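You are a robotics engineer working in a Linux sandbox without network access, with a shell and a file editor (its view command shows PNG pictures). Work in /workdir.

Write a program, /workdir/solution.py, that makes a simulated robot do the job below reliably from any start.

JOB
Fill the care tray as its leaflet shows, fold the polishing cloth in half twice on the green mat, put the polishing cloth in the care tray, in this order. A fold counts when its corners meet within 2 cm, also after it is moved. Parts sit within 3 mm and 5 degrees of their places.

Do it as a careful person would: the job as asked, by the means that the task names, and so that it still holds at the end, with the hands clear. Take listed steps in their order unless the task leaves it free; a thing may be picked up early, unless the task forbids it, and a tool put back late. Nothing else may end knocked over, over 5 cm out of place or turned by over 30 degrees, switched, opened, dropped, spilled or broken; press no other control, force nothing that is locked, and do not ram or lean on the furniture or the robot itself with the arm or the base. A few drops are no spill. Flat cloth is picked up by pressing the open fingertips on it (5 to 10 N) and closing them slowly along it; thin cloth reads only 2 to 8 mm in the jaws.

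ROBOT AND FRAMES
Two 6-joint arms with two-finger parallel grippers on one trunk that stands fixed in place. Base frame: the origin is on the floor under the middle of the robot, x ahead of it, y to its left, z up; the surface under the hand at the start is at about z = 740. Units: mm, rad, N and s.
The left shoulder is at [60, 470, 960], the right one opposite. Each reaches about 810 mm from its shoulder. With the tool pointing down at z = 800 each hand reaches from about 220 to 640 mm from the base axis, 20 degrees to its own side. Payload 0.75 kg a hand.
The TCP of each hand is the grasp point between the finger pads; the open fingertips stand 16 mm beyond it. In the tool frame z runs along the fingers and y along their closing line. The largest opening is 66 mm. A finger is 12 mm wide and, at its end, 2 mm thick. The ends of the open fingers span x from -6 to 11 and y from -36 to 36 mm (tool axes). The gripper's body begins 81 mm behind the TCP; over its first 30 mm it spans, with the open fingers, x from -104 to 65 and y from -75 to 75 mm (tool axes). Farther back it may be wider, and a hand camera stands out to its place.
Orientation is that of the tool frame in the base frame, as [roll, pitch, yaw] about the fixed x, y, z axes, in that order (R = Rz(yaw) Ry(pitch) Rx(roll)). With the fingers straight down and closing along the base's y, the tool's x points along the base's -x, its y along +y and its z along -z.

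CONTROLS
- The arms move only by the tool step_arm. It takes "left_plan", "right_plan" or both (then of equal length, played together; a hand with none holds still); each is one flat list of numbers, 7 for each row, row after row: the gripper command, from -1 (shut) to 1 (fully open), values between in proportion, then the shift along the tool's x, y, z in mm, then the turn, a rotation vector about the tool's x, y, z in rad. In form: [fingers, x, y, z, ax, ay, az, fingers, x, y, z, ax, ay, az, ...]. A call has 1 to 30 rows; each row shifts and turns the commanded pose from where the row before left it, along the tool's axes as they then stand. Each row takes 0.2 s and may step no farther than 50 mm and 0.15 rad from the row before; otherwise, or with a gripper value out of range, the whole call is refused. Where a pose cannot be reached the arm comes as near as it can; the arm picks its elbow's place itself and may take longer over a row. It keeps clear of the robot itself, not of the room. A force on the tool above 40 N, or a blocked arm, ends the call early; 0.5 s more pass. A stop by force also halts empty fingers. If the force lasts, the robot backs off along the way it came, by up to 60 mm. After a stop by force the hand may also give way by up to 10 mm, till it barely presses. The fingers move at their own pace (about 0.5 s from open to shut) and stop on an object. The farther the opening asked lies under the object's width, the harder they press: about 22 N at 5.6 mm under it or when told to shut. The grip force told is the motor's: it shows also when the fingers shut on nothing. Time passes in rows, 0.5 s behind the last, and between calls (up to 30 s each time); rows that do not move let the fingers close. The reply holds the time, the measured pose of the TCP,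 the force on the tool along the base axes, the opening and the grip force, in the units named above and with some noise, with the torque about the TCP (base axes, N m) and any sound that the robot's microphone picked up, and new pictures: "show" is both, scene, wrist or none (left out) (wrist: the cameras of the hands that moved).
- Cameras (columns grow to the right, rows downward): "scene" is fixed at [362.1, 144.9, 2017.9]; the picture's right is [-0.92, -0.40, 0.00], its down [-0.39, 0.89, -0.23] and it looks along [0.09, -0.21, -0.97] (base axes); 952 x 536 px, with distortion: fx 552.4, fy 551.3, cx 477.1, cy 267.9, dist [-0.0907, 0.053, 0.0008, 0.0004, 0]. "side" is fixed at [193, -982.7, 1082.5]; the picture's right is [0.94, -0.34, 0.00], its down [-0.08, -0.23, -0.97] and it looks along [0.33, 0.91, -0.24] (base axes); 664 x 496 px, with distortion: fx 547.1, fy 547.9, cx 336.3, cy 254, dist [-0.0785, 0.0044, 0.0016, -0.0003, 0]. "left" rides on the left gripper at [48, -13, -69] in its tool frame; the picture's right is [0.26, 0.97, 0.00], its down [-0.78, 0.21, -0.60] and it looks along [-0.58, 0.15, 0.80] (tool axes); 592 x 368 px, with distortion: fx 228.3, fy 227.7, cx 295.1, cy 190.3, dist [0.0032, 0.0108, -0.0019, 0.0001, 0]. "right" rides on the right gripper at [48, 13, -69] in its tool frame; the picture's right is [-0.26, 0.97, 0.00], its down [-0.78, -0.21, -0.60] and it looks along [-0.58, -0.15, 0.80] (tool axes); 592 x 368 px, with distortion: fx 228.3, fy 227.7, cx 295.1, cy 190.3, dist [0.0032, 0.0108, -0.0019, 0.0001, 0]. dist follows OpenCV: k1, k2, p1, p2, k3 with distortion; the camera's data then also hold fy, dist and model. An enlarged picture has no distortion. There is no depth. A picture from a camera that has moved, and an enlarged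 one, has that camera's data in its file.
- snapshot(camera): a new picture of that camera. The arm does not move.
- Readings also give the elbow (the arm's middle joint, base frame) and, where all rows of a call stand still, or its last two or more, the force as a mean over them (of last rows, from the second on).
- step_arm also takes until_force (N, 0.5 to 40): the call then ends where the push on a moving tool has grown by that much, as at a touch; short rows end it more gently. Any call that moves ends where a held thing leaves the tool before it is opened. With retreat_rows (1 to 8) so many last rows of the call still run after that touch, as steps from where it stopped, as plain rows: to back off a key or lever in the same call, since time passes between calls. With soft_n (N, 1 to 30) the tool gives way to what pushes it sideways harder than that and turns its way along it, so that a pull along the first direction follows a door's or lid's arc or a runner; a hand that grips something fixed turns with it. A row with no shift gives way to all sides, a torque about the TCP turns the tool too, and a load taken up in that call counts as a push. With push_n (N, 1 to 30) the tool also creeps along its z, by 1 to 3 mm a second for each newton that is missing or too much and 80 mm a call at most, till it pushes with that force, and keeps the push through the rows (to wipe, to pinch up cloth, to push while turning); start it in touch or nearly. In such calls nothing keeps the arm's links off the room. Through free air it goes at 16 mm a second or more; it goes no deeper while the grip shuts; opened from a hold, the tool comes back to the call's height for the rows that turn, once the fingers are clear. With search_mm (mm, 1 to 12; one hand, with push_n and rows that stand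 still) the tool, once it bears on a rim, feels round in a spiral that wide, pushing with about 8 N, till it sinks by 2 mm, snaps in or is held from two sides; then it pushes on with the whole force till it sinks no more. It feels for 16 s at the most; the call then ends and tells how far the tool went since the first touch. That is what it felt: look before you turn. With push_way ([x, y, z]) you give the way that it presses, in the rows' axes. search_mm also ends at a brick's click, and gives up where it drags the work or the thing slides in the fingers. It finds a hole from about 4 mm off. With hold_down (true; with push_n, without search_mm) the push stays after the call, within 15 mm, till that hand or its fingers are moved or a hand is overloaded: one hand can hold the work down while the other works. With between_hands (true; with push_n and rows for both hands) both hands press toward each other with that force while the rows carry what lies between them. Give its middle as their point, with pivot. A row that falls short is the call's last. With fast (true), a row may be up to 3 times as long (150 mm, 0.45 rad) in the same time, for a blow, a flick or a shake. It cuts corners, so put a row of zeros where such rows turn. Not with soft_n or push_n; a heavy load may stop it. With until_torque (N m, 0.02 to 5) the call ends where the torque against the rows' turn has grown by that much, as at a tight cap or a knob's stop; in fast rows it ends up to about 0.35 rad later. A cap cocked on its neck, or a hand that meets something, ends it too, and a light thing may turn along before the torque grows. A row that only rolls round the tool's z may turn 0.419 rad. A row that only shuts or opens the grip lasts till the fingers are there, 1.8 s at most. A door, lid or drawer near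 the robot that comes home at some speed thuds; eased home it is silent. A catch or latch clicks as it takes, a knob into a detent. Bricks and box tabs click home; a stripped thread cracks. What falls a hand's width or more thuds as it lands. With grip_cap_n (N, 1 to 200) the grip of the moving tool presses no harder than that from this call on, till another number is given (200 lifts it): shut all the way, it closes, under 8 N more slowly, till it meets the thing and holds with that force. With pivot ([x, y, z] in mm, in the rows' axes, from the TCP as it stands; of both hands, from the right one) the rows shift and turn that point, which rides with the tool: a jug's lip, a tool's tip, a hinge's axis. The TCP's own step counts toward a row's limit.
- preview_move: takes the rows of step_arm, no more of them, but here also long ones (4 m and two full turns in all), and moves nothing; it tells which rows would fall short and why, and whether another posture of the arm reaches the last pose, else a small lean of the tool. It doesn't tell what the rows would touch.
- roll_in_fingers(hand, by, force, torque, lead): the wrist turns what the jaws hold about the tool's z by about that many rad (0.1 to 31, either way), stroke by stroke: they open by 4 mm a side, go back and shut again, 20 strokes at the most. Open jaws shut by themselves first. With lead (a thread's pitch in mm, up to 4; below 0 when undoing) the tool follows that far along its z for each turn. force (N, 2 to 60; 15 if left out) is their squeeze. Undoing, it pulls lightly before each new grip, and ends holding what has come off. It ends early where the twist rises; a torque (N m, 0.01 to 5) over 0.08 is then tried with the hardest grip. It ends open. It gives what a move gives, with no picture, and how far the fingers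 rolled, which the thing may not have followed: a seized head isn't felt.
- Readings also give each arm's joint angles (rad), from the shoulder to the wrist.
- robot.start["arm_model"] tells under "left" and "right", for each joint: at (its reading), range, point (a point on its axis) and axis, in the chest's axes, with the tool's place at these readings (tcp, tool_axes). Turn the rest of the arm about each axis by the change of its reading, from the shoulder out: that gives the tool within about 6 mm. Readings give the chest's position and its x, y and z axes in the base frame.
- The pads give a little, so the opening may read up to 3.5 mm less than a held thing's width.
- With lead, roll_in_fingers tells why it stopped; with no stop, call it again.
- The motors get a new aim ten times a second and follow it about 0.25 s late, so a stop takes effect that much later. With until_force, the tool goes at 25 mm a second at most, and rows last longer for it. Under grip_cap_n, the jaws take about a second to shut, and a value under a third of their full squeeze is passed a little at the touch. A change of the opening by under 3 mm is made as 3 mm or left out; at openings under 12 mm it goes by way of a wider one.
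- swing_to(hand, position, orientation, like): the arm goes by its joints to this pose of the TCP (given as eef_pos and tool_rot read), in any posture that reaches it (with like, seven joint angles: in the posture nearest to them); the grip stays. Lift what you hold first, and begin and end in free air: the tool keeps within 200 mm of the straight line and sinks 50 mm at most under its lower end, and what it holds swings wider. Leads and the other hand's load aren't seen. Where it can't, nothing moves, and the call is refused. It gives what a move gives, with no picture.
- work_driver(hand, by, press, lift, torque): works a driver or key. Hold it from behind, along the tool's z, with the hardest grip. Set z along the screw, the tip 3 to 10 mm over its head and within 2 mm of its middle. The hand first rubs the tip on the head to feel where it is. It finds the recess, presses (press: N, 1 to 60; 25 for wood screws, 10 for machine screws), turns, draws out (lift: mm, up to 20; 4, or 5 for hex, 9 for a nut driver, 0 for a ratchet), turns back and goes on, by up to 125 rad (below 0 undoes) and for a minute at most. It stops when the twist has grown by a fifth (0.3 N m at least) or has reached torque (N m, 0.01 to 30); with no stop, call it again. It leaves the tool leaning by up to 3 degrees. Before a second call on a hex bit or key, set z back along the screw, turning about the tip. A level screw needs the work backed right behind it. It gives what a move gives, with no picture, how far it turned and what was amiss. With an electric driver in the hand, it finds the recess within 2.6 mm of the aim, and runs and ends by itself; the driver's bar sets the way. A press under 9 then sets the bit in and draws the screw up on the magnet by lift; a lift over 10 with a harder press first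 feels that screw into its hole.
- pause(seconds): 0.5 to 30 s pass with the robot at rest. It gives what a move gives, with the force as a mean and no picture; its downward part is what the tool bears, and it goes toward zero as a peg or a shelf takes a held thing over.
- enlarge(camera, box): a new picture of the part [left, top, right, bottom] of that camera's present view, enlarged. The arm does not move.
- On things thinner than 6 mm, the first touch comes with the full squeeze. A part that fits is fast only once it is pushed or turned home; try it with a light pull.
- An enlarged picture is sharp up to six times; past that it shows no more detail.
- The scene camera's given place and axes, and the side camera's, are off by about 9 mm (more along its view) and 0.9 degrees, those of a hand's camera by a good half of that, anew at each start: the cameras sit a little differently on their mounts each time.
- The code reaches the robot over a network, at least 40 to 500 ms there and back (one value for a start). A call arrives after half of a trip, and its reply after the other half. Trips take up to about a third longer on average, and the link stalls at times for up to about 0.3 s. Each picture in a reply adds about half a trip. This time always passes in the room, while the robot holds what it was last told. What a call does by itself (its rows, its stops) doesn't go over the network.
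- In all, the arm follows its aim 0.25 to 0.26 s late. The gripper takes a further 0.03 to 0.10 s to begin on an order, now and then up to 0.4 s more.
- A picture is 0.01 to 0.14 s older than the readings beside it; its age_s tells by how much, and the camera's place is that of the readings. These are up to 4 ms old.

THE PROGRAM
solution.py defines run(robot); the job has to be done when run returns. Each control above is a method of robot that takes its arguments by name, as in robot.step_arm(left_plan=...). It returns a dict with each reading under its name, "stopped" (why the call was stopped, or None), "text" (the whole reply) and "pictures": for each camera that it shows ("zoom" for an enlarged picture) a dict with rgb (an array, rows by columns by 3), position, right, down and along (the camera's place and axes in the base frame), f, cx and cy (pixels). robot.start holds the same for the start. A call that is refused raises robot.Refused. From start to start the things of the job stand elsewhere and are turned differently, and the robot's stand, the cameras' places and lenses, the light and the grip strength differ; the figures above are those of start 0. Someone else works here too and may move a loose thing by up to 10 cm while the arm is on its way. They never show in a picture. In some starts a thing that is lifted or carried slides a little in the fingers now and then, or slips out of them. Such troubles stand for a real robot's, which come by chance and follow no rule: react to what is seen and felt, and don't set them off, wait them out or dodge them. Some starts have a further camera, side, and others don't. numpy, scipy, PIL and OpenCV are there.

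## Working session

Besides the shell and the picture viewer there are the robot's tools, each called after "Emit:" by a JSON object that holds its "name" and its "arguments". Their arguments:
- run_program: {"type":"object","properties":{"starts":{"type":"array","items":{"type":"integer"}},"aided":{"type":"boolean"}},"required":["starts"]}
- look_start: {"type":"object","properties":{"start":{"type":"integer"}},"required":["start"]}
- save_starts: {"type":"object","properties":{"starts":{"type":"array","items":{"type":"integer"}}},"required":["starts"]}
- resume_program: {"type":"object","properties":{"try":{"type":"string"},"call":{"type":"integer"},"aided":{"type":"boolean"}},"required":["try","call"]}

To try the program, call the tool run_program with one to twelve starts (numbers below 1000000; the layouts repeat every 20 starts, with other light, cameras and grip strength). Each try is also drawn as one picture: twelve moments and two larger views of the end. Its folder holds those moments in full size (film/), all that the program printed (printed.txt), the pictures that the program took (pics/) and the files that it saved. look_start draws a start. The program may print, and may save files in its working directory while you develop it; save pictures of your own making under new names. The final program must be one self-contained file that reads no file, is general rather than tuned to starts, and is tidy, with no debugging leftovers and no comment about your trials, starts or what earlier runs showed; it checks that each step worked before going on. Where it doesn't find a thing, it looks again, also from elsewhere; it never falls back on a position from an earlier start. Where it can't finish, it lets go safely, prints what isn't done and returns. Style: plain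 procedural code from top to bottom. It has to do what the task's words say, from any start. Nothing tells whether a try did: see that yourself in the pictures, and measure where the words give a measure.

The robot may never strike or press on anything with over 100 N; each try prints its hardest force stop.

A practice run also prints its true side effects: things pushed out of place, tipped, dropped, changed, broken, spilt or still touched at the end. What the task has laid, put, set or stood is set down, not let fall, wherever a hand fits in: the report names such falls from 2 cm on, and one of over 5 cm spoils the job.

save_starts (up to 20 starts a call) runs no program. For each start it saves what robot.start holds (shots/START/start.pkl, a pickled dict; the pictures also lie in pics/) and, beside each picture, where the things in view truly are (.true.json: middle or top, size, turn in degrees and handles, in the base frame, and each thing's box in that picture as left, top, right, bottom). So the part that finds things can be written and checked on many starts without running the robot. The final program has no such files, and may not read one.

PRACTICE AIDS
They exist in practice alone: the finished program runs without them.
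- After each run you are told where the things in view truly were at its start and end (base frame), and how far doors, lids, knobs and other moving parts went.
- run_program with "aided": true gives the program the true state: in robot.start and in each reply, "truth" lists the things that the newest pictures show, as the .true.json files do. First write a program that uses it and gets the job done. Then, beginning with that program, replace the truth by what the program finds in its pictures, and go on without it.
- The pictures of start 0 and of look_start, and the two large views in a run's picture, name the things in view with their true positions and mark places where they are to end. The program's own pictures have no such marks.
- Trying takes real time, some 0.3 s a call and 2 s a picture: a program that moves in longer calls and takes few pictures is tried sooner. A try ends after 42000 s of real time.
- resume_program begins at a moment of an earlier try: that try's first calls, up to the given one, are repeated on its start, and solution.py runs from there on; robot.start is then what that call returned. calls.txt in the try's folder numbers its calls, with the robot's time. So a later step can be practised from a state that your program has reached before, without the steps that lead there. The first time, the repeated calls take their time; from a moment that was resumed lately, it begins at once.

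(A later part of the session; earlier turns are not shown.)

```bash
cd /workdir && cat s1_arm.py s2_eye.py devhook.py q1.py q3.py p3.py build.sh
```

```text
# ---------------------------------------------------------------- the arms

def make_arm(start, hand):
    model = start["arm_model"][hand]
    chest = frame(start["chest position"], squared_up(np.array(start["chest axes"]).T))
    tool = chest @ frame(model["tcp"], squared_up(np.array(model["tool_axes"]).T))
    points = carry(chest, model["point"])[MOVING_JOINTS]
    return SimpleNamespace(
        at=np.array(model["at"])[MOVING_JOINTS], limits=np.array(model["range"])[MOVING_JOINTS],
        points=points, axes=unit(np.array(model["axis"])[MOVING_JOINTS] @ chest[:3, :3].T),
        tip=tool @ frame(TIP), shoulder=points[1], lead=np.zeros(6), gap=OPEN, lens=None, last_look=None,
        holds=None, held=None, load=0.0)


def chain(arm, joints):
    """The tip's pose at these joint angles, with each joint's point and axis."""
    pose, points, axes = np.eye(4), [], []
    for point, axis, angle in zip(arm.points, arm.axes, joints - arm.at):
        points.append(carry(pose, point))
        axes.append(pose[:3, :3] @ axis)
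        rotation = turn(axis * angle)
        pose = pose @ frame(point - rotation @ point, rotation)
    return pose @ arm.tip, np.array(points), np.array(axes)


def joint_twists(pose, points, axes):
    return np.vstack([np.cross(axes, pose[:3, 3] - points).T, axes.T])


def levers(pose, points, axes):
    """The lever of the weight about each joint, in units of 300 mm."""
    weights = np.array([points[4]] * 3 + [pose[:3, 3]] * 3)
    return (np.cross(weights - points, -UP) * axes).sum(1) / 300


def solve_joints(arm, goal, joints, true_pose=None):
    scale = np.array([1, 1, 1, 200, 200, 200.0])
    for _ in range(25):
        pose, points, axes = chain(arm, joints)
        error = difference(goal, true_pose(joints) if true_pose else pose) * scale
        if np.abs(error).max() < 0.01:
            break
        twists = joint_twists(pose, points, axes) * scale[:, None]
        step = np.linalg.solve(twists.T @ twists + 25 * np.eye(6), twists.T @ error)
        joints = joints + step * min(1, 0.4 / np.abs(step).max())
    return joints


def read_pose(w, hand):
    axes = Rotation.from_euler("xyz", w.reading[hand + "_tool_rot"]).as_matrix()
    return frame(w.reading[hand + "_eef_pos"], axes) @ frame(TIP)


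def read_joints(w, hand):
    return solve_joints(w.arms[hand], read_pose(w, hand), np.array(w.reading[hand + "_joint angles"])[MOVING_JOINTS])


def true_pose(w, hand, joints=None):
    """Where the tip really is at these readings, by the errors that the pictures have shown."""
    arm, errors = w.arms[hand], w.state[ARM[hand]]
    joints = read_joints(w, hand) if joints is None else joints
    bend = np.r_[0, errors[6:8], 0, errors[8], 0] * levers(*chain(arm, joints))
    pose = shifted(chain(arm, joints + errors[:6] + bend)[0], errors[9:12])
    return nudged(pose @ nudged(np.eye(4), errors[12:18]), errors[18:24])


def error_twists(w, hand, joints):
    """How the tip's true pose changes with each of that arm's errors."""
    pose, points, axes = chain(w.arms[hand], joints)
    twists = joint_twists(pose, points, axes)
    bends = (twists * levers(pose, points, axes))[:, [1, 2, 4]]
    return np.hstack([twists, bends, np.eye(6)[:, :3], np.kron(np.eye(2), pose[:3, :3]), np.eye(6)])


def reach_to_spare(w, hand, pose, twisted=False):
    """How far the arm is from being stretched out at this pose; -1 if its wrist could not take it.

    The forearm may roll by more than a right angle only if `twisted` allows it."""
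    arm = w.arms[hand]
    upper, fore, tool = np.linalg.norm(np.diff(np.vstack([arm.points[[1, 2, 4]], arm.tip[:3, 3]]), axis=0), axis=1)
    to_wrist = pose[:3, 3] - tool * pose[:3, 2] - arm.shoulder
    span, out = np.linalg.norm(to_wrist), heading(bearing(to_wrist))
    if not 190 < span < upper + fore or to_wrist @ out < 150:
        return -1
    slope = np.arcsin(to_wrist[2] / span) - np.arccos((span ** 2 + fore ** 2 - upper ** 2) / (2 * span * fore))
    forearm = out * np.cos(slope) + UP * np.sin(slope)
    hinge, bend = unit(np.cross(forearm, pose[:3, 2])), np.arccos(forearm @ pose[:3, 2])
    least_bend, least_hinge = (0.2, -0.9) if twisted else (0.3, 0)
    fits = least_bend < bend < 1.9 and hinge @ np.cross(UP, out) > least_hinge and hinge @ pose[:3, 1] > -0.88
    return upper + fore - span if fits else -1


def within_reach(w, hand, pose):
    return reach_to_spare(w, hand, pose) > 12


def call(w, control, **arguments):
    reply = getattr(w.robot, control)(**arguments)
    if "left_eef_pos" in reply:
        w.reading = reply
    return reply


def aim_of(arm, joints, lead):
    """The TCP pose to ask for so that the soft joints come to rest at these angles."""
    return chain(arm, joints + lead - DROOP * levers(*chain(arm, joints)))[0] @ frame(-TIP)


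def friction(arm, joints):
    return FRICTION + LOAD_FRICTION * np.abs(levers(*chain(arm, joints)))


def joints_for(w, hand, pose, near):
    return solve_joints(w.arms[hand], pose, near, lambda angles: true_pose(w, hand, angles))


def plan_rows(w, hand, poses, gaps, presses):
    """Rows that lead the tip through these true poses; for each, the joints' aim and their run one way.

    In free air each joint is aimed ahead by its friction. A pressing hand would only skid from that."""
    arm, joints, rows, states = w.arms[hand], read_joints(w, hand), [], []
    lead, run = arm.lead, np.zeros(6)
    aim = aim_of(arm, joints, lead)
    for pose, gap in zip(poses, gaps):
        following = joints_for(w, hand, pose, joints)
        change, band = following - joints, friction(arm, following)
        lead = lead if presses else np.clip(lead + 3 * change, -band, band)
        run = np.where(run * change < 0, change, run + change)
        step = np.linalg.inv(aim) @ aim_of(arm, following, lead)
        shift, rotation = step[:3, 3], turn_of(step[:3, :3])
        share = min(1, 49 / (np.linalg.norm(shift) + 1e-9), 0.148 / (np.linalg.norm(rotation) + 1e-9))
        rows += [float(value) for value in (2 * gap / OPEN - 1, *(shift * share), *(rotation * share))]
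        aim, joints = aim @ frame(shift * share, turn(rotation * share)), following
        states.append((joints + lead, run, float(gap)))
    return rows, states


def note_lead(w, hand, aimed, run):
    """A joint that has been running trails its aim by its friction; one that stuck, by what is read."""
    joints = read_joints(w, hand)
    band = friction(w.arms[hand], joints)
    stuck = np.clip(aimed - joints, -1.5 * band, 1.5 * band)
    w.arms[hand].lead = np.where(np.abs(run) > 0.7 * band + np.radians(0.3), np.sign(run) * band, stuck)


def check_grip(w, hand):
    arm = w.arms[hand]
    if w.reading[hand + "_finger_gap"] < 0.4 * arm.load:
        name, arm.holds, arm.load = arm.holds, None, 0.0
        if name:
            w.parts[name] = frame([*(true_pose(w, hand) @ arm.held)[:2, 3], bench_z(w)])
        raise Setback(f"the {name or 'cloth'} slipped out of the {hand} hand")


def play(w, tracks, gaps=None, **options):
    """Move through the poses of each hand's track, one a row. Returns whether a touch ended the move.

    A call that presses begins with a few still rows, in which the push builds up."""
    count, done, presses = len(next(iter(tracks.values()))), 0, "push_n" in options
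    gaps = {hand: np.broadcast_to((gaps or {}).get(hand, w.arms[hand].gap), count) for hand in tracks}
    while done < count:
        size = count - done if count - done <= 30 else min(30, (count - done + 1) // 2)
        rows = ([done] * 4 * presses + list(range(done, done + size)))[:30]
        plans = {hand: plan_rows(w, hand, [tracks[hand][k] for k in rows], gaps[hand][rows], presses) for hand in tracks}
        stopped = call(w, "step_arm", show="none", **{hand + "_plan": plans[hand][0] for hand in plans}, **options)["stopped"]
        row = re.search(r"row (\d+)", stopped or "")
        last = int(np.clip(int(row[1]) if row else len(rows), 1, len(rows))) - 1
        for hand, (_, states) in plans.items():
            aimed, run, w.arms[hand].gap = states[last]
            note_lead(w, hand, aimed, run)
        for hand in tracks:
            check_grip(w, hand)
        if stopped and "left the tool" not in stopped:
            if "until_force" in options:
                return True
            raise Setback(stopped)
        done = rows[last] + 1
    return False


def glide(w, paths, stride=30.0, gaps=None, **options):
    """Go along straight pieces through each hand's list of poses, easing in and out."""
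    paths = {hand: [true_pose(w, hand)] + list(poses) for hand, poses in paths.items()}
    steps = {hand: [difference(b, a) for a, b in zip(poses, poses[1:])] for hand, poses in paths.items()}
    lengths = np.max([[max(np.linalg.norm(step[:3]) / stride, np.linalg.norm(step[3:]) / 0.1, 1e-6) for step in own]
                      for own in steps.values()], axis=0)
    marks = np.r_[0, np.cumsum(lengths)]
    pace = np.ones(int(np.ceil(marks[-1])) + (2 if marks[-1] > 1.5 else 0))
    pace[[0, -1]] = 0.4
    along = np.cumsum(pace) / pace.sum() * marks[-1]
    pieces = np.clip(np.searchsorted(marks, along) - 1, 0, len(lengths) - 1)
    tracks = {hand: [nudged(paths[hand][k], steps[hand][k] * (s - marks[k]) / lengths[k]) for k, s in zip(pieces, along)]
              for hand in paths}
    return play(w, tracks, gaps, **options)


def set_gap(w, gaps, **options):
    """Take each hand's fingers through its list of openings, one a row, while the arms stand still."""
    plans = {hand + "_plan": [float(value) for gap in series for value in (2 * gap / OPEN - 1, 0, 0, 0, 0, 0, 0)]
             for hand, series in gaps.items()}
    if call(w, "step_arm", show="none", **plans, **options)["stopped"]:
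        call(w, "step_arm", show="none", **{name: plan[-7:] * 3 for name, plan in plans.items()})
    for hand, series in gaps.items():
        w.arms[hand].gap, w.arms[hand].load = float(series[-1]), 0.0


def park_pose(w, hand):
    return frame(w.arms[hand].shoulder + [200, 110 * SIDE[hand], 30], hand_axes(0.0))


# ---------------------------------------------------------------- cameras

def make_view(picture, name):
    """A picture with its lens, in log colours. Its pose has the axes right, down and along."""
    axes = squared_up(np.array([picture["right"], picture["down"], picture["along"]]).T)
    rgb = np.ascontiguousarray(picture["rgb"][:, :, :3])
    log = np.log(cv2.GaussianBlur(rgb.astype(np.float32), (0, 0), 0.7) + 12)
    red, green, blue = np.moveaxis(log, -1, 0)
    return SimpleNamespace(
        name=name, told=frame(picture["position"], axes), pose=None, joints=None,
        focal=np.array([picture["f"], picture.get("fy", picture["f"])]), centre=np.array([picture["cx"], picture["cy"]]),
        dist=np.array(picture.get("dist", np.zeros(5)), float), rgb=rgb, hidden=np.zeros(rgb.shape[:2], bool),
        log=log, likeness={}, tint=np.stack([0.6 * green, red - green, blue - green], -1))


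def project(view, points):
    local = (np.asarray(points, float) - view.pose[:3, 3]) @ view.pose[:3, :3]
    x, y = np.moveaxis(local[..., :2] / np.maximum(local[..., 2:], 1e-3), -1, 0)
    k1, k2, p1, p2, k3 = view.dist
    r = np.minimum(x * x + y * y, 4)
    stretch = 1 + r * (k1 + r * (k2 + r * k3))
    bent = [x * stretch + 2 * p1 * x * y + p2 * (r + 2 * x * x), y * stretch + 2 * p2 * x * y + p1 * (r + 2 * y * y)]
    return np.stack(bent, -1) * view.focal + view.centre


def sample(image, pixels):
    """The image's values at these pixels; NaN outside it."""
    flat = np.clip(pixels, -9, 9999).astype(np.float32).reshape(-1, 2)
    padded = np.resize(flat, (len(flat) // 1000 + 1, 1000, 2))
    values = cv2.remap(image.astype(np.float32, copy=False), padded, None, cv2.INTER_LINEAR,
                       borderMode=cv2.BORDER_CONSTANT, borderValue=(np.nan,) * 4)
    return values.reshape((-1,) + image.shape[2:])[:len(flat)].reshape(pixels.shape[:-1] + image.shape[2:])


def hide(view, points, margin=2):
    """Mark the pixels that a convex body with these corners covers."""
    local = (points - view.pose[:3, 3]) @ view.pose[:3, :3]
    near, far = points[local[:, 2] < 5], points[local[:, 2] >= 5]
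    if len(far) < 3:
        return
    share = (local[local[:, 2] >= 5, 2] - 5)[:, None] / (local[local[:, 2] >= 5, 2][:, None] - local[local[:, 2] < 5, 2])
    cut = (far[:, None] + share[..., None] * (near - far[:, None])).reshape(-1, 3)
    outline = cv2.convexHull(np.clip(project(view, np.vstack([far, cut])), -2e4, 2e4).round().astype(np.int32))
    mask = cv2.fillConvexPoly(np.zeros(view.hidden.shape, np.uint8), outline, 1)
    view.hidden |= cv2.dilate(mask, np.ones((2 * margin + 1,) * 2, np.uint8)) > 0


def finger_blocks(gap):
    """The corners of the convex pieces of both fingers, in the tip frame."""
    levels = [(0, -5, 5, 0, 2), (-43, -22, 15, 4.5, 23), (-52, -26, 21, 5, 27), (-64, -30, 24, 6, 27), (-97, -25, 15, 8, 27)]
    rings = [np.array([(x, gap / 2 + y, z) for x in level[:2] for y in level[2:]]) for z, *level in levels]
    return [np.vstack(pair) * [1, side, 1] for side in (1, -1) for pair in zip(rings, rings[1:])]


def place_view(w, view):
    if view.name == "scene":
        view.pose = nudged(view.told, w.state[SCENE])
    else:
        view.pose = true_pose(w, view.name, view.joints) @ w.arms[view.name].lens


def loosen(w, hand, kept):
    """Keep only this share of the arm's passing error, which the model of its joints leaves out."""
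    slack = np.arange(UNKNOWNS)[ARM[hand]][18:]
    w.state[slack] *= kept
    w.spread[slack] *= kept
    w.spread[:, slack] *= kept
    w.spread[slack, slack] += (1 - kept ** 2) * SLACK_SPREAD ** 2


def look(w, name, around=None):
    """A new picture from that camera; enlarged on the points `around`, if given."""
    if around is None:
        view = make_view(call(w, "snapshot", camera=name)["pictures"][name], name)
    else:
        whole = w.lenses[name]
        whole.joints = None
        place_view(w, whole)
        pixels, size = project(whole, around), np.array(whole.rgb.shape[1::-1])
        half = size / 2 * np.clip((np.ptp(pixels, axis=0) / size).max(), 1 / 6, 0.9)
        middle = np.clip((pixels.min(0) + pixels.max(0)) / 2, half, size - half)
        box = [float(value) for value in np.r_[middle - half, middle + half]]
        view = make_view(call(w, "enlarge", camera=name, box=box)["pictures"]["zoom"], name)
    if name == "scene":
        place_view(w, view)
        return view
    arm, view.joints = w.arms[name], read_joints(w, name)
    pose = chain(arm, view.joints)[0]
    if arm.last_look is not None:
        travel = difference(pose, arm.last_look)
        loosen(w, name, np.exp(-np.linalg.norm(travel[:3]) / 150 - np.linalg.norm(travel[3:]) - 0.01))
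    arm.last_look = pose
    place_view(w, view)
    for block in finger_blocks(w.reading[name + "_finger_gap"]):
        hide(view, carry(view.pose @ np.linalg.inv(arm.lens), block), int(2 + view.focal[0] / 200))
    return view


# ---------------------------------------------------------------- edges
< truncated lines 310-344 >
... None] + offsets[:, None] * normals[:, None]
    masked = np.where(view.hidden.reshape(view.hidden.shape + (1,) * (shade.ndim - 2)), np.float32(np.nan), shade)
    profile = sum(sample(masked, line + k * along[:, None]) for k in (-1, 0, 1)) / 3
    taps = np.arange(-width, width + 1)
    kernel = taps * np.exp(-2.0 * (taps / width) ** 2)
    rise = np.lib.stride_tricks.sliding_window_view(profile, len(kernel), axis=1) @ (kernel / kernel[taps > 0].sum())
    rise = np.nan_to_num(np.linalg.norm(rise, axis=2) if rise.ndim == 3 else rise, nan=-9)
    rows, best = np.arange(len(points)), np.clip(rise.argmax(1), 1, rise.shape[1] - 2)
    before, peak, after = (rise[rows, best + k] for k in (-1, 0, 1))
    visible = (rise[:, rise.shape[1] // 2] > -9) & ((points - view.pose[:3, 3]) @ view.pose[:3, 2] > 20)
    found = (peak > least) & (peak >= np.maximum(before, after)) & (np.minimum(before, after) > -9)
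    across = offsets[best + width] + 0.25 * (before - after) / np.minimum(before - 2 * peak + after, -1e-9) * found
    return pixels + across[:, None] * normals, normals, found, visible


def edge_slopes(view, points, normals):
    """How many pixels an edge moves across itself for each mm that its point moves."""
    pixels = project(view, points)
    return np.stack([((project(view, points + 0.1 * axis) - pixels) * normals).sum(1) for axis in np.eye(3)], 1) * 10


def twist_slopes(slopes, points, origin):
    return np.hstack([slopes, np.cross(points - origin, slopes)])


def robust_step(slopes, misses, scale, stiffness, offset):
    """One Gauss-Newton step that gives little weight to large misses, and the new stiffness."""
    weights = 1 / (1 + (misses / scale) ** 2) ** 2 / max(scale, 0.8) ** 2
    stiffer = stiffness + slopes.T @ (slopes * weights[:, None])
    return np.linalg.solve(stiffer, slopes.T @ (weights * misses) - stiffness @ offset), stiffer


def reaches(first):
    """Search widths in pixels, shrinking from the first one."""
    return [first * 0.6 ** k for k in range(12) if first * 0.6 ** k > 3] + [3, 2]


# ---------------------------------------------------------------- calibration on mat and tray

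def bench_z(w):
    return w.state[2]


def mat_pose(w):
    return frame(w.state[:3], turn(UP * w.state[3]))


def tray_pose(w):
    return frame([*w.state[4:6], bench_z(w)], turn(UP * w.state[6]))


def hole_pose(w, name):
    """The pose of that part when it sits in its hole."""
    return tray_pose(w) @ frame((*PARTS[name]["hole"], INSERT_TOP - HOLE_DEPTH))


def hole_outline(name):
    part = PARTS[name]
    middle = np.array([*part["hole"], INSERT_TOP])
    if "box" in part:
        return oblong(middle, np.add(part["box"], CLEARANCE), 6)
    return ring(middle, part["width"] / 2 + CLEARANCE, 12 + round(part["width"] / 2))


def rim_outline(eye):
    """Where the tray's red walls end, for a camera at `eye` in the tray's frame."""
    foot, top = (oblong(UP * height, TRAY_HALF, 30) for height in (0, TRAY_TOP))
    inner = oblong(UP * TRAY_TOP, np.subtract(TRAY_HALF, TRAY_WALL), 30) * [[1], [1], [-1]]
    facing = ((eye - top[:, 0]) * top[:, 2]).sum(1) < 0
    return np.vstack([foot[facing], inner[facing], top[~facing]])


def landmark_edges(w, view, kind, reach):
    """The found edges of the mat, the tray's rim or its empty holes: points, pixels, normals, number in sight."""
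    red, green, blue = np.moveaxis(view.log, -1, 0)
    if kind == "mat":
        outline = carry_outline(mat_pose(w), oblong(UP * MAT_TOP, MAT_HALF, 60))
        outline = outline[unit(view.pose[:3, 3] - outline[:, 0])[:, 2] > 0.42]
        shade = np.where(red - blue > 0.25, np.float32(np.nan), green - 0.3 * red - 0.7 * blue)
    elif kind == "rim":
        outline = carry_outline(tray_pose(w), rim_outline(carry(np.linalg.inv(tray_pose(w)), view.pose[:3, 3])))
        shade = red - green
    else:
        outline = carry_outline(tray_pose(w), np.vstack([hole_outline(name) for name in PARTS if name not in w.seated]))
        shade = -(red + green) / 2
    pixels, normals, found, visible = find_edges(view, shade, outline, reach, 0.05)
    return outline[found, 0], pixels[found], normals[found], visible.sum()


def calibrate(w, view, kinds, reach):
    """Refine the unknowns on one picture. Keeps them as they were if its edges do not fit."""
    before, stiffness = w.state.copy(), np.linalg.inv(w.spread)
    for width in reaches(reach):
        edges = [landmark_edges(w, view, kind, width) for kind in kinds]
        local = [carry(np.linalg.inv(mat_pose(w) if kind == "mat" else tray_pose(w)), found[0])
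                 for kind, found in zip(kinds, edges)]
        for scale in (width, width / 2, width / 3):
            rows, misses = [], []
            for kind, own, (_, pixels, normals, _) in zip(kinds, local, edges):
                pose = mat_pose(w) if kind == "mat" else tray_pose(w)
                points = carry(pose, own)
                slopes, row = edge_slopes(view, points, normals), np.zeros((len(points), UNKNOWNS))
                row[:, [0, 1, 2, 3] if kind == "mat" else [4, 5, 2, 6]] = \
                    twist_slopes(slopes, points, pose[:3, 3])[:, [0, 1, 2, 5]]
                if view.name == "scene":
                    row[:, SCENE] = -twist_slopes(slopes, points, view.pose[:3, 3])
                else:
                    tip = (view.pose @ np.linalg.inv(w.arms[view.name].lens))[:3, 3]
                    row[:, ARM[view.name]] = -twist_slopes(slopes, points, tip) @ error_twists(w, view.name, view.joints)
                rows.append(row)
                misses.append(((pixels - project(view, points)) * normals).sum(1))
            misses = np.concatenate(misses)
            step, stiffer = robust_step(np.vstack(rows), misses, scale, stiffness, w.state - before)
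            w.state = w.state + step
            place_view(w, view)
    good, visible = (np.abs(misses) < (1.6 if "rim" in kinds else 0.9)).sum(), sum(found[3] for found in edges)
    if good < 12 or good < 0.5 * visible:
        w.state = before
        place_view(w, view)
        return False
    w.spread = np.linalg.inv(stiffer)
    w.parts.update({name: hole_pose(w, name) for name in w.seated})
    return True


def find_lens(w, hand):
    """Find where the hand's camera sits from the open fingertips, seen against a bright ground."""
    arm, outline = w.arms[hand], []
    for side in (1, -1):
        y = w.reading[hand + "_finger_gap"] / 2
        outline += [straight((5, y * side, 0), (-5, y * side, 0), (0, 0.3 * side, -1), 14),
                    straight((5, (y + 1.8) * side, 0), (7.6, (y + 7.6) * side, -13), (-1, 0, 0), 14),
                    straight((-5, y * side, 0), (-9.8, (y + 1.4) * side, -13), (0, side, 0), 14)]
    outline, told = np.vstack(outline), arm.lens
    view = look(w, hand, carry(true_pose(w, hand), [(x, y, 0) for x in (-22, 22) for y in (-50, 50)]))
    view.hidden[:] = False
    view.pose = told
    shade = np.exp(view.log[..., 0]) / -255
    shifts = np.mgrid[-12:13:1.5, -12:13:1.5, -12:13:1.5].reshape(3, -1).T
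    inward = unit(np.cross(outline[:, 0] - told[:3, 3], outline[:, 1]))
    inward *= 1.2 * np.sign((inward * outline[:, 2]).sum(1))[:, None]
    contrast = np.nan_to_num(sample(shade, project(view, outline[:, 0] + inward - shifts[:, None]))
                             - sample(shade, project(view, outline[:, 0] - inward - shifts[:, None])))
    view.pose = shifted(told, shifts[np.minimum(contrast, 0.3).sum(1).argmax()])
    stiffness = np.diag(1 / np.r_[[5.0] * 3, np.radians([0.35] * 3)] ** 2)
    for width in reaches(9):
        pixels, normals, found, _ = find_edges(view, shade, outline, width, 0.08)
        points, pixels, normals = outline[found, 0], pixels[found], normals[found]
        for scale in (width, width / 2):
            misses = ((pixels - project(view, points)) * normals).sum(1)
            slopes = -twist_slopes(edge_slopes(view, points, normals), points, view.pose[:3, 3])
            view.pose = nudged(view.pose, robust_step(slopes, misses, scale, stiffness, difference(view.pose, told))[0])
    if (np.abs(misses) < 1).sum() < 0.7 * len(outline):
        return False
    arm.lens = view.pose
    return True




# ================================================================ development only
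import pickle as _pickle, time as _time, traceback as _tb
np.set_printoptions(precision=2, suppress=True, linewidth=170)
import builtins as _b
def note(*a): _b.print(*a, file=open('notes.txt', 'a'))
class _Logger:
    def __init__(s, robot):
        s._r = robot; s.start = robot.start; s.Refused = robot.Refused; s.log = [('start', {}, s._pack(robot.start))]
    def _pack(s, r):
        d = dict(r); d['pictures'] = {}
        for c, p in (r.get('pictures') or {}).items():
            p = dict(p); p['png'] = cv2.imencode('.png', p.pop('rgb')[:, :, ::-1], [cv2.IMWRITE_PNG_COMPRESSION, 1])[1]; d['pictures'][c] = p
        return d
    def __getattr__(s, name):
        def f(**kw):
            r = getattr(s._r, name)(**kw)
            if r.get('stopped') and 'as was asked' not in r['stopped']: note('   !!', len(s.log), r['stopped'][:110])
            s.log.append((name, kw, s._pack(r))); return r
        return f
def _truth(r): return {t['name'].replace('touch up ', '').replace('filler ', '') + ('_top' if 'top' in t else ''): t for t in r.get('truth', [])}
_run = run
def run(robot):
    if getattr(robot, 'replaying', False) is True: return _run(robot)
    lg = _Logger(robot); t = _time.process_time()
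    try: _run(lg)
    except Exception: _tb.print_exc()
    finally:
        _pickle.dump(lg.log, open('log.pkl', 'wb')); print('cpu', round(_time.process_time() - t, 1))
def _save(w, name):
    d = dict(vars(w)); n = len(w.robot.log) - 1 + getattr(w, 'calls0', 0); d.pop('robot'); d.pop('reading'); d['calls0'] = n
    _pickle.dump(d, open(f'ckpt_{name}.pkl', 'wb')); note('checkpoint', name, 'after call', n)
def _load(robot, run, name):
    import glob
    w = SimpleNamespace(**_pickle.load(open(glob.glob(f'/workdir/runs/{run}/ckpt_{name}.pkl')[0], 'rb')))
    w.robot, w.reading = robot, robot.start
    for a in w.arms.values(): vars(a).setdefault('holds', None); vars(a).setdefault('held', None); vars(a).setdefault('load', 0.0)
    vars(w).setdefault('casts', {}); vars(w).setdefault('misses', [])
    return w
def _snap(w, cam='scene', around=None):
    if around is None: return call(w, 'snapshot', camera=cam)
    v = make_view(w.sidepic, cam) if cam == 'side' else w.lenses[cam]
    v.pose = v.told
    px = project(v, around); size = np.array(v.rgb.shape[1::-1]); half = size / 2 * np.clip((np.ptp(px, axis=0) / size).max(), 1 / 6, 0.9)
    mid = np.clip((px.min(0) + px.max(0)) / 2, half, size - half)
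    return call(w, 'enlarge', camera=cam, box=[float(x) for x in np.r_[mid - half, mid + half]])
def _state(w, hands=HANDS):
    return ' '.join(f"{h[0]}: p{true_pose(w, h)[:3, 3].round(1)} F{np.array(w.reading[h + '_force'])} gap {w.reading[h + '_finger_gap']} {w.reading[h + '_finger_force']}" for h in hands)
def _mine(w, r, p):
    m = _truth(r).get('green mat_top'); w.true_mat = m['top'] if m else w.true_mat
    return carry(mat_pose(w), np.array(p, float) - w.true_mat + [0, 0, 2])
def _corners(w, tag=''):
    r = _snap(w, 'scene', carry(mat_pose(w), oblong((0, -100, 0), (200, 330), 2)[:, 0])); c = _truth(r).get('polishing cloth')
    if c is None: note(tag, 'cloth not seen'); return None
    C = _mine(w, r, c['own_corners']); w.hull = _mine(w, r, c['corners']); note(tag, C.round().astype(int).tolist(), 'hull', w.hull[:, :2].round().astype(int).tolist(), c['top_z'], c['lies_open']); return C
def _side(w):
    if w.sidepic is not None: _snap(w, 'side', carry(mat_pose(w), oblong((0, -100, 50), (200, 200), 2)[:, 0]))

def _last_truth(w):
    for _, _, r in w.robot.log[::-1]:
        if r.get('pictures'): return r
def _judge(w, tag, snap=False):
    if 'truth' not in w.robot.start: return
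    if snap: _snap(w, 'scene', carry(mat_pose(w), oblong((0, 0, 0), (200, 220), 2)[:, 0]))
    r = _last_truth(w); c = _truth(r).get('polishing cloth')
    if c is None: note(tag, 'cloth not seen'); return
    C = _mine(w, r, c['own_corners']); d = lambda a, b: (C[a] - C[b]).round().astype(int).tolist(); n = lambda a, b: round(float(np.linalg.norm(C[a] - C[b])))
    if tag == 'FOLD1': note(tag, 'gaps', n(0, 3), n(1, 2), d(0, 3), d(1, 2), 'top', c['top_z'])
    else: note(tag, 'worst', max(n(a, b) for a in range(4) for b in range(a)), 'from FR: NR', d(1, 2), 'NL', d(0, 2), 'FL', d(3, 2), 'top', c['top_z'])
    if tag == 'BAY': note('   hull in bay', (carry(np.linalg.inv(tray_pose(w)), _mine(w, r, c['corners']))[:, :2] - BAY_MIDDLE).round().tolist())
def _hang(w):
    if 'truth' not in w.robot.start: return
    r = _snap(w, 'scene', carry(mat_pose(w), oblong((0, 0, 80), (200, 220), 2)[:, 0])); c = _truth(r).get('polishing cloth')
    if c is None: return
    C = _mine(w, r, c['own_corners']); note('   HANG near, far', [round(true_pose(w, h)[2, 3] - C[k, 2]) for h, k in (('left', 0), ('left', 3), ('right', 1), ('right', 2))])
def _fake(w):
    w.seated = list(PARTS); w.parts = {n: hole_pose(w, n) for n in PARTS}
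    for _, _, r in w.robot.log:
        m = _truth(r).get('green mat_top')
        if m: w.true_mat = m['top']

def _film(w, hand):
    if not getattr(w, 'film', False): return
    p = true_pose(w, hand)[:3, 3]; note('   film', _state(w, [hand]))
    _snap(w, 'side', np.array([p + (x, y, z) for x in (-110, 110) for y in (-60, 60) for z in (-90, 50)])); _judge(w, '   now')
def _sidepic(w):
    import json
    d = json.load(open('/workdir/runs/033_start12/pics/000_side.json')); L = _pickle.load(open('/workdir/runs/033_start12/log.pkl', 'rb'))
    p = dict(L[0][2]['pictures']['side']); p['rgb'] = cv2.imdecode(p['png'], 1); w.sidepic = p; w.film = True

def _start_no():
    import os
    return int(os.getcwd().split('start')[-1].split('_')[0])
def _own(w):
    r = _snap(w, 'scene', carry(mat_pose(w), oblong((-60, 0, 0), (140, 200), 2)[:, 0])); c = _truth(r).get('polishing cloth')
    return _mine(w, r, c['own_corners'])
TRIALS = [('side', 36, 8, 0.3, True), ('side', 36, 8, 0.3, False), ('far', 36, 8, 0.3, True), ('far', 36, 8, 0.3, False)]
def run(robot):
    w = begin(robot)
    survey(w); _fake(w); _save(w, 'survey')
    fold_first(w); _save(w, 'fold1')
    if _start_no() == 12: _sidepic(w)
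    fold_second(w); _save(w, 'fold2')
    stow_cloth(w, *TRIALS[_start_no() % len(TRIALS)])
def run(robot):
    w = _load(robot, '047_start12', 'fold1'); _sidepic(w)
    persist(w, 'fold 2', fold_second, tries=3)
    persist(w, 'carry', stow_cloth, tries=3)

def run(robot):
    w = begin(robot)
    survey(w); _save(w, 'survey')
    for name in PARTS:
        persist(w, name, bring_to_tray, name)
        _save(w, name.replace(' ', '_'))
    look_over(w); _save(w, 'parts')
#!/bin/bash
cd /workdir; cat s[0-8]_*.py "$@" devhook.py > solution.py; python3 -m py_compile solution.py
```

```bash
cd /workdir && cat s3_survey.py && sed -n 1,230p s5_parts.py
```

```text
# ---------------------------------------------------------------- finding the bench

def begin(robot):
    """Everything that the program knows: the arms, the cameras, and the unknowns with their spread."""
    start = robot.start
    w = SimpleNamespace(robot=robot, reading=start, arms={hand: make_arm(start, hand) for hand in HANDS},
                        lenses={name: make_view(start["pictures"][name], name) for name in ("scene",) + HANDS},
                        state=np.zeros(UNKNOWNS), seated=[], parts={}, casts={}, misses=[])
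    arm_spread = np.r_[np.radians([1.2, 1.0, 1.0, 2.0, 2.0, 2.0, 0.4, 0.4, 0.4]), [1.5] * 6, np.radians([0.5] * 3), SLACK_SPREAD]
    w.spread = np.diag(np.r_[40, 40, 2, 0.1, 40, 40, 0.1, [8] * 3, np.radians([0.8] * 3), arm_spread, arm_spread] ** 2)
    w.state[2] = BENCH_Z
    for hand in HANDS:
        w.arms[hand].lens = np.linalg.inv(read_pose(w, hand)) @ w.lenses[hand].told
    return w


def ground_grid(middle, half, step, height):
    """Points of a level grid: rows run along x, columns along y."""
    xs, ys = (np.arange(-half[k], half[k] + step / 2, step) + middle[k] for k in (0, 1))
    return np.stack(np.broadcast_arrays(xs[:, None], ys[None], float(height)), -1)


def colours_at(view, points):
    """Log colours at these points; NaN where they are hidden or out of the picture."""
    return sample(np.where(view.hidden[..., None], np.float32(np.nan), view.log), project(view, points))


def is_yellow(colours):
    red, green, blue = np.moveaxis(colours, -1, 0)
    return (green - blue > 0.42) & (np.abs(red - green - 0.1) < 0.2) & (green - blue > 2.2 * (red - green))


def largest_patch(mask):
    labels, count = ndimage.label(mask)
    return labels == 1 + np.bincount(labels.ravel())[1:].argmax() if count else mask


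def find_mat(w, view):
    grid = ground_grid((500, 0), (400, 700), 4, bench_z(w))
    colours = colours_at(view, grid)
    red, green, blue = np.moveaxis(ndimage.uniform_filter(np.nan_to_num(colours), (3, 3, 1)), -1, 0)
    patch = 2 * green - red - blue > 0.17
    patch = largest_patch(ndimage.binary_opening(ndimage.binary_closing(patch, iterations=2), iterations=5))
    if patch.sum() * 16 < 2.8 * np.prod(MAT_HALF):
        return False
    middle, _, angle = cv2.minAreaRect(grid[patch][:, :2].astype(np.float32))
    w.state[[0, 1, 3]] = *middle, wrap(np.radians(angle), np.pi / 2)
    found = calibrate(w, view, ["mat"], 8)
    learn_cast(w, view)
    return found


def find_tray(w, view):
    """Match the tray's red rim, tan insert and white bay."""
    step, best = 4, (0, None, None)
    grid = ground_grid((480, -250), (450, 650), step, bench_z(w) + INSERT_TOP)
    red, green, blue = np.moveaxis(np.nan_to_num(colours_at(view, grid)), -1, 0)
    seen = np.stack([red - green > 0.24, (red - blue > 0.25) & (red - green < 0.27) & (green - blue < 0.55),
                     (np.abs(red - blue) < 0.22) & (green > np.median(green[green > 0]) + 0.5)], -1).astype(np.float32)
    local = ground_grid((0, 0), (200, 200), step, 0)
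    for yaw in np.radians(np.arange(-180, 180, 5)):
        x, y, _ = np.moveaxis(local @ turn(UP * yaw), -1, 0)
        inset = np.minimum(TRAY_HALF[0] - np.abs(x), TRAY_HALF[1] - np.abs(y))
        zones = np.stack([(inset > -3) & (inset < 9), (inset > 9) & (x < -50), (inset > 14) & (x > -40)], -1)
        match = cv2.matchTemplate(seen, (zones / zones.sum((0, 1))).astype(np.float32), cv2.TM_CCORR)
        if match.max() > best[0]:
            best = match.max(), np.add(np.unravel_index(match.argmax(), match.shape), len(local) // 2), yaw
    if best[0] < 1.7:
        return False
    w.state[4:7] = *grid[tuple(best[1])][:2], best[2]
    w.spread[TRAY], w.spread[:, TRAY] = 0, 0
    return follow_tray(w, 8.0)


def follow_tray(w, doubt=3.0):
    """Fit the tray's rim in an enlarged picture, allowing for a shift of about that many mm."""
    w.spread[TRAY, TRAY] += np.diag([doubt, doubt, doubt / 130]) ** 2
    view = look(w, "scene", carry(tray_pose(w), oblong(UP * TRAY_TOP, np.add(TRAY_HALF, 25), 2)[:, 0]))
    return calibrate(w, view, ["rim"], (doubt + 3) * pixels_per_mm(view, tray_pose(w)[:3, 3]))


def go_high(w, hand, goal, height=170.0, stride=40.0):
    """Go to a pose by way of free air above the things on the bench."""
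    here, level = true_pose(w, hand), bench_z(w) + height
    path = [shifted(pose, UP * (level - pose[2, 3])) for pose in (here, goal) if pose[2, 3] < level - 5]
    return glide(w, {hand: path + [goal]}, stride)


def calibrate_arm(w, hand):
    """Look at the fingertips over the cloth, then at the mat and tray from several postures."""
    side, arm = SIDE[hand], w.arms[hand]

    def over_mat(x, y, height, yaw, lean, side_lean=0):
        axes = hand_axes(*np.radians([-side * yaw, lean, side * side_lean]))
        return frame(carry(mat_pose(w), (x, side * y, height)), axes)

    for x, y, lean in [(-80, 40, 12), (-60, 60, 22), (-110, 20, 25), (-90, 80, 30), (-100, 0, 35)]:
        if within_reach(w, hand, over_mat(x, y, 90, 35, lean)):
            go_high(w, hand, over_mat(x, y, 90, 35, lean))
            if find_lens(w, hand):
                break
    else:
        raise Stuck(f"the {hand} fingertips could not be made out")
    postures = [(-170, 90, 150, 0, 0), (-140, 40, 110, 50, 15), (-170, 110, 210, -20, 10, 10), (-110, 200, 150, 80, 0),
                (-190, 260, 170, 25, -5, -10), (-60, 300, 160, 120, -5), (-40, 200, 170, 35, 22), (-200, 330, 150, 55, 8),
                (-150, 230, 150, -15, 0), (-10, 330, 190, 75, 5, -15)]
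    fitted = 0
    for posture in postures:
        if within_reach(w, hand, over_mat(*posture)):
            go_high(w, hand, over_mat(*posture), 140)
            kinds = ["mat", "holes"] if hand == "right" and fitted >= 2 else ["mat"]
            view = look(w, hand)
            fitted += calibrate(w, view, kinds, [36, 14, 8, 5][min(fitted, 3)])
            if fitted == 2:
                learn_cast(w, view)
    if fitted < 4:
        raise Stuck(f"the {hand} camera could not make out the mat")


def survey(w):
    glide(w, {hand: [park_pose(w, hand)] for hand in HANDS}, 45, {hand: OPEN for hand in HANDS})
    for finder, thing in ((find_mat, "green mat"), (find_tray, "care tray")):
        for attempt in range(4):
            if finder(w, look(w, "scene")):
                break
            aside = np.array([-40.0, 40.0, 20.0]) * (attempt + 1)
            glide(w, {hand: [shifted(park_pose(w, hand), aside * [1, SIDE[hand], 1])] for hand in HANDS})
        else:
            raise Stuck(f"the {thing} was not found")
    for hand in HANDS:
        calibrate_arm(w, hand)
        go_high(w, hand, park_pose(w, hand))


# ---------------------------------------------------------------- keeping clear

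def solid(corners, step):
    """Points that fill a block whose 8 corners are ordered as a 2 x 2 x 2 array."""
    corners = np.reshape(corners, (2, 2, 2, 3)).astype(float)
    shares = [np.linspace(0, 1, 2 + int(np.linalg.norm(np.diff(corners, axis=k), axis=-1).max() / step)) for k in range(3)]
    return np.einsum("ia,jb,kc,abcd->ijkd", *[np.c_[1 - share, share] for share in shares], corners, optimize=True).reshape(-1, 3)


def hand_points(gap):
    body = [[(x, y, z) for x in xs for y in ys for z in zs] for xs, ys, zs in HAND_BODY]
    return np.vstack([solid(block, 7) for block in finger_blocks(gap)] + [solid(block, 12) for block in body])


def corners_of(name, pose):
    return carry(pose, np.vstack([corners for _, corners in pieces_of(name)]))


def moving_points(w, hand):
    """Points of the hand and of the part that it holds, in the tip frame."""
    arm, points = w.arms[hand], hand_points(max(w.arms[hand].gap, w.reading[hand + "_finger_gap"]))
    return np.vstack([points, corners_of(arm.holds, arm.held)]) if arm.holds else points


def room_around(w, points, apart_from=None):
    """How near these points come to the bench, the tray or a known thing. Room below counts fourfold."""
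    local = carry(np.linalg.inv(tray_pose(w)), points)
    beyond, height = (np.abs(local[:, :2]) - TRAY_HALF).max(1), local[:, 2]
    rim = np.maximum(np.abs(beyond + TRAY_WALL / 2) - TRAY_WALL / 2, height - TRAY_TOP)
    insert = np.maximum(np.maximum(beyond, local[:, 0] - INSERT_END), 4 * (height - INSERT_TOP))
    return min([rim.min(), insert.min(), 4 * height.min()] +
               [distance_to(name, pose, points).min() for name, pose in w.parts.items() if name != apart_from])


def roll_of(w, hand, pose):
    """How far the wrist is turned away from straight ahead."""
    return wrap(bearing(pose[:3, 1]) - np.pi / 2 - bearing(pose[:3, 3] - w.arms[hand].shoulder))


def way_between(w, hand, start, end):
    """Poses from start to end, with the wrist turning the way that its range allows."""
    yaws = [bearing(pose[:3, 3] - w.arms[hand].shoulder) + roll_of(w, hand, pose) for pose in (start, end)]
    first, last = (turn(-UP * yaw) @ pose[:3, :3] for yaw, pose in zip(yaws, (start, end)))
    return [frame(start[:3, 3] + share * (end[:3, 3] - start[:3, 3]),
                  turn(UP * np.interp(share, (0, 1), yaws)) @ turn(share * turn_of(last @ first.T)) @ first)
            for share in np.linspace(0, 1, 25)]


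def travel(w, hand, goal, stride=30.0):
    """Come down on a pose, by a way just high enough that the hand and its load pass over everything."""
    points, way = moving_points(w, hand), way_between(w, hand, true_pose(w, hand), shifted(goal, UP * 20))
    lows = [carry(pose, points)[:, 2].min() - bench_z(w) for pose in way]
    for level in range(22, 220, 10):
        lifted = [shifted(pose, UP * max(0, level - low)) for pose, low in zip(way, lows)]
        if all(room_around(w, carry(pose, points)) > 16 for pose in lifted):
            break
    glide(w, {hand: lifted + [goal]}, stride)


def park(w, hand):
    if np.linalg.norm(difference(park_pose(w, hand), true_pose(w, hand))[:3]) > 60:
        travel(w, hand, park_pose(w, hand), 45)


def rise(w, hand, height):
    """Go straight up till the tip is that far above the bench."""
    pose = true_pose(w, hand)
    if pose[2, 3] < bench_z(w) + height - 5:
        glide(w, {hand: [shifted(pose, UP * (bench_z(w) + height - pose[2, 3]))]}, 18)


# ---------------------------------------------------------------- choosing how to hold a part
# A hold is the part's pose in the tip frame.

def like_places(name, pose, price=0.0):
    """This pose with the part turned about its height in every way that leaves it as it was."""
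    return [(price, pose @ frame(0, turn(UP * angle))) for angle in ANY_TURN[::12 if "box" in PARTS[name] else 1]]


def standing_places(name, spot):
    """Ways to stand a part on this spot. A stick is best turned so that it faces both arms."""
    return [(8 * ("box" in PARTS[name]) * abs(wrap(yaw - np.pi / 4, np.pi / 2)), frame(spot, turn(UP * yaw))) for yaw in ANY_TURN]


def lying_places(w, hand, name, spot):
    """Ways to lay a part on this spot with its top toward that arm, which can then stand it up."""
    toward = bearing(w.arms[hand].shoulder - spot)
    return [(4 * abs(wrap(bearing(pose[:3, 2]) - toward)), pose @ frame(0, turn(UP * roll)))
            for pose in lying(name, spot) for roll in (0, np.pi) if abs(wrap(bearing(pose[:3, 2]) - toward)) < 0.7]


def width_in(name, held):
    shape = PARTS[name]
    if "box" in shape:
        return 2 * np.abs(held[1, :2]) @ shape["box"]
    return shape["width"]


def gripped(name, held):
    """The hold once the jaws have centred the part and set it square between them."""
    angle = bearing(held[1, :2])
    angle -= wrap(angle, np.pi / 2) if "box" in PARTS[name] else 0
    pivot = carry(held, UP * -(held[:3, 3] @ held[:3, 2]))
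    squaring = turn(np.cross(held[:3, :3] @ heading(angle), [0, 1, 0]))
    return frame(pivot * [1, 0, 1], squaring) @ frame(-pivot) @ held


def ways_to_hold(name, upright):
    """Holds with their prices. A lying part is held aslant, so that the hand can stand it up."""
    shape = PARTS[name]
    sides = [(side + off, 25 * abs(off)) for side in (0, np.pi / 2) for off in (0, -0.3, 0.3)] if "box" in shape else [(0, 0)]
    leans = (12, 0, 20, 28, 36, 44, -12, -24) if upright else (56, 48, 64, 76, 90, 104, 120, 132, -48, -56, -70, -90, -110, -130)
    for side, price in sides:
        for rank, height in enumerate(shape["grips"]):
            for lean in leans:
                axes = hand_axes(side, np.radians(lean))
                grip = frame(UP * height + (6 if upright else 2.5) * axes[:, 2], axes)
                yield price + 2 * rank + abs(abs(lean) - leans[0]) / 8 + 2 * (lean < 0), np.linalg.inv(grip)


def best_place(w, hand, name, held, places, opening):
    """Of these priced poses of a held part, the one that suits the hand best, and its whole price."""
    options, best, points = [], (np.inf, None), hand_points(min(OPEN, width_in(name, held) + opening))
    for price, place in places:
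        pose = place @ np.linalg.inv(held)
        if abs(pose[2, 1]) < 0.15 and pose[2, 2] < -0.2:
            spare = min(reach_to_spare(w, hand, shifted(pose, UP * lift)) for lift in (0, 90))
            if spare > 8:
                options.append((price + roll_of(w, hand, pose) ** 2 + max(0, 45 - spare) ** 2 / 200, place, pose))
    for price, place, pose in sorted(options, key=lambda option: option[0]):
        room = room_around(w, carry(pose, points), name) if price < best[0] else 0
        if room > 1.5:
            best = min(best, (price + max(0, 10 - room) ** 2 / 4, place), key=lambda pair: pair[0])
    return best


def choose_hold(w, hand, name, goals):
    """The price of bringing a part to one of these poses, the best hold, and the part's pose as turned for it."""
    best = (np.inf, None, None)
    for price, held in sorted(ways_to_hold(name, w.parts[name][2, 2] > 0.9), key=lambda way: way[0]):
        if price < best[0]:
            taking, place = best_place(w, hand, name, held, like_places(name, w.parts[name]), 16)
            if price + taking < best[0]:
                putting = best_place(w, hand, name, gripped(name, held), goals, 9)[0]
                best = min(best, (price + taking + putting, held, place), key=lambda plan: plan[0])
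    return best


# ---------------------------------------------------------------- finding the parts

def spots_around(w, middle, half, step):
    return [ground_under(w, point) for point in ground_grid(middle, half, step, 0).reshape(-1, 3)]


def look_at_spots(w, camera, spots, margin):
    return look(w, camera, np.vstack([np.add(spots, (x, y, z)) for x in (-margin, margin) for y in (-margin, margin) for z in (0, 90)]))


def guesses_at(w, name, spots, stances):
    in_stand = [w.parts["stand"] @ frame((0, y, 4)) for y in (-40, 40)] if "pen" in name and "stand" in w.parts else []
    return in_stand + [pose for spot in spots for stance in stances for pose in stance(name, spot)]


def hunt(w, name):
    """Look for a thing all over the bench, standing or fallen: from above, then through the hands' cameras."""
    stances, best = (standing,) if name == "stand" else (standing, lying), (0.0, None)
    last = w.parts[name][:3, 3] if name in w.parts else carry(mat_pose(w), (0, 300, 0))
    areas = [last] + sorted((carry(mat_pose(w), (x, y, 0)) for x in (-90, 190) for y in (-420, -140, 140, 420)),
                            key=lambda area: np.linalg.norm(area - last))
    for area in areas:
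        spots = spots_around(w, area, (100, 100), 100)
        found = search(w, look_at_spots(w, "scene", spots, 70), name, guesses_at(w, name, spots, stances), 60)
        best = max(best, found, key=lambda found: found[0])
        note('   hunt', name, area, round(found[0], 2), None if found[1] is None else found[1][:3, 2:].T.ravel())
        if best[0] > 0.62:
            return best[1]
    for area in areas[:5] if best[1] is None else [best[1][:3, 3]] + areas[:4]:
        hand = "left" if area[1] > 0 else "right"
        way = (area - w.arms[hand].shoulder) * [1, 1, 0]
        outlook = w.arms[hand].shoulder + unit(way) * np.clip(np.linalg.norm(way) - 90, 260, 530)
        travel(w, hand, frame([*outlook[:2], bench_z(w) + 190], hand_axes(bearing(way))), 45)
        view = look(w, hand)
        score, pose = search(w, view, name, guesses_at(w, name, spots_around(w, area, (120, 120), 60), stances), 35)
        note('   hunt', hand, name, area, round(score, 2), None if pose is None else pose[:3, 2:].T.ravel())
        park(w, hand)
        if score > 0.62:
            return pose
    if best[0] < 0.45:
        raise Stuck(f"the {name} was not found")
    return best[1]


def find_parts(w):
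    """Make sure of every part that is not in the tray or in a hand, where it was or else anew."""
    zone = spots_around(w, carry(mat_pose(w), (40, 330, 0)), (220, 165), 110)
    names = [name for name in PARTS if name not in w.seated and name not in [arm.holds for arm in w.arms.values()]]
    if "stand" not in w.parts:
        view, names = look_at_spots(w, "scene", zone, 50), ["stand"] + names
    elif names:
        view = look_at_spots(w, "scene", [w.parts[name][:3, 3] for name in names], 60)
    lost = []
    for name in names:
        if name in w.parts:
            score, pose = search(w, view, name, [w.parts[name]], 5)
        else:
            score, pose = search(w, view, name, guesses_at(w, name, [] if "pen" in name else zone, (standing,)), 10 if "pen" in name else 70)
        note('   seen', name, round(score, 2), '' if name not in w.parts or pose is None else (pose - w.parts[name])[:3, 3])
        if score > (0.36 if name in w.parts else 0.5):
            w.parts[name] = pose
        else:
            lost.append(name)
    for name in lost:
        w.parts[name] = hunt(w, name)


def relay_spot(w, view, name):
    """A free, even place on the cloth or mat that both hands reach well."""
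    best = (np.inf, None)
    for spot in carry(mat_pose(w), ground_grid((0, 0), np.subtract(MAT_HALF, 35), 10, 0)).reshape(-1, 3):
        price = max(np.linalg.norm(spot - arm.shoulder) for arm in w.arms.values()) + abs(spot[1]) / 4
        price += 1.2 * max(0, w.state[0] - MAT_HALF[0] + 70 - spot[0])
        if price < best[0]:
            yellow = is_yellow(colours_at(view, ring(spot + UP * MAT_TOP, PARTS[name]["width"] / 2 + 18, 12)[:, 0]))
            price += 8 * min(yellow.sum(), (~yellow).sum()) + 3 * max(0, 70 - room_around(w, spot[None] + UP * 30, name))
            best = min(best, (price, spot + UP * (CLOTH_TOP if yellow.mean() > 0.5 else MAT_TOP)), key=lambda pair: pair[0])
    return best[1]


def look_over(w):
    """With both hands out of the way, see where the tray and the parts are now."""
```

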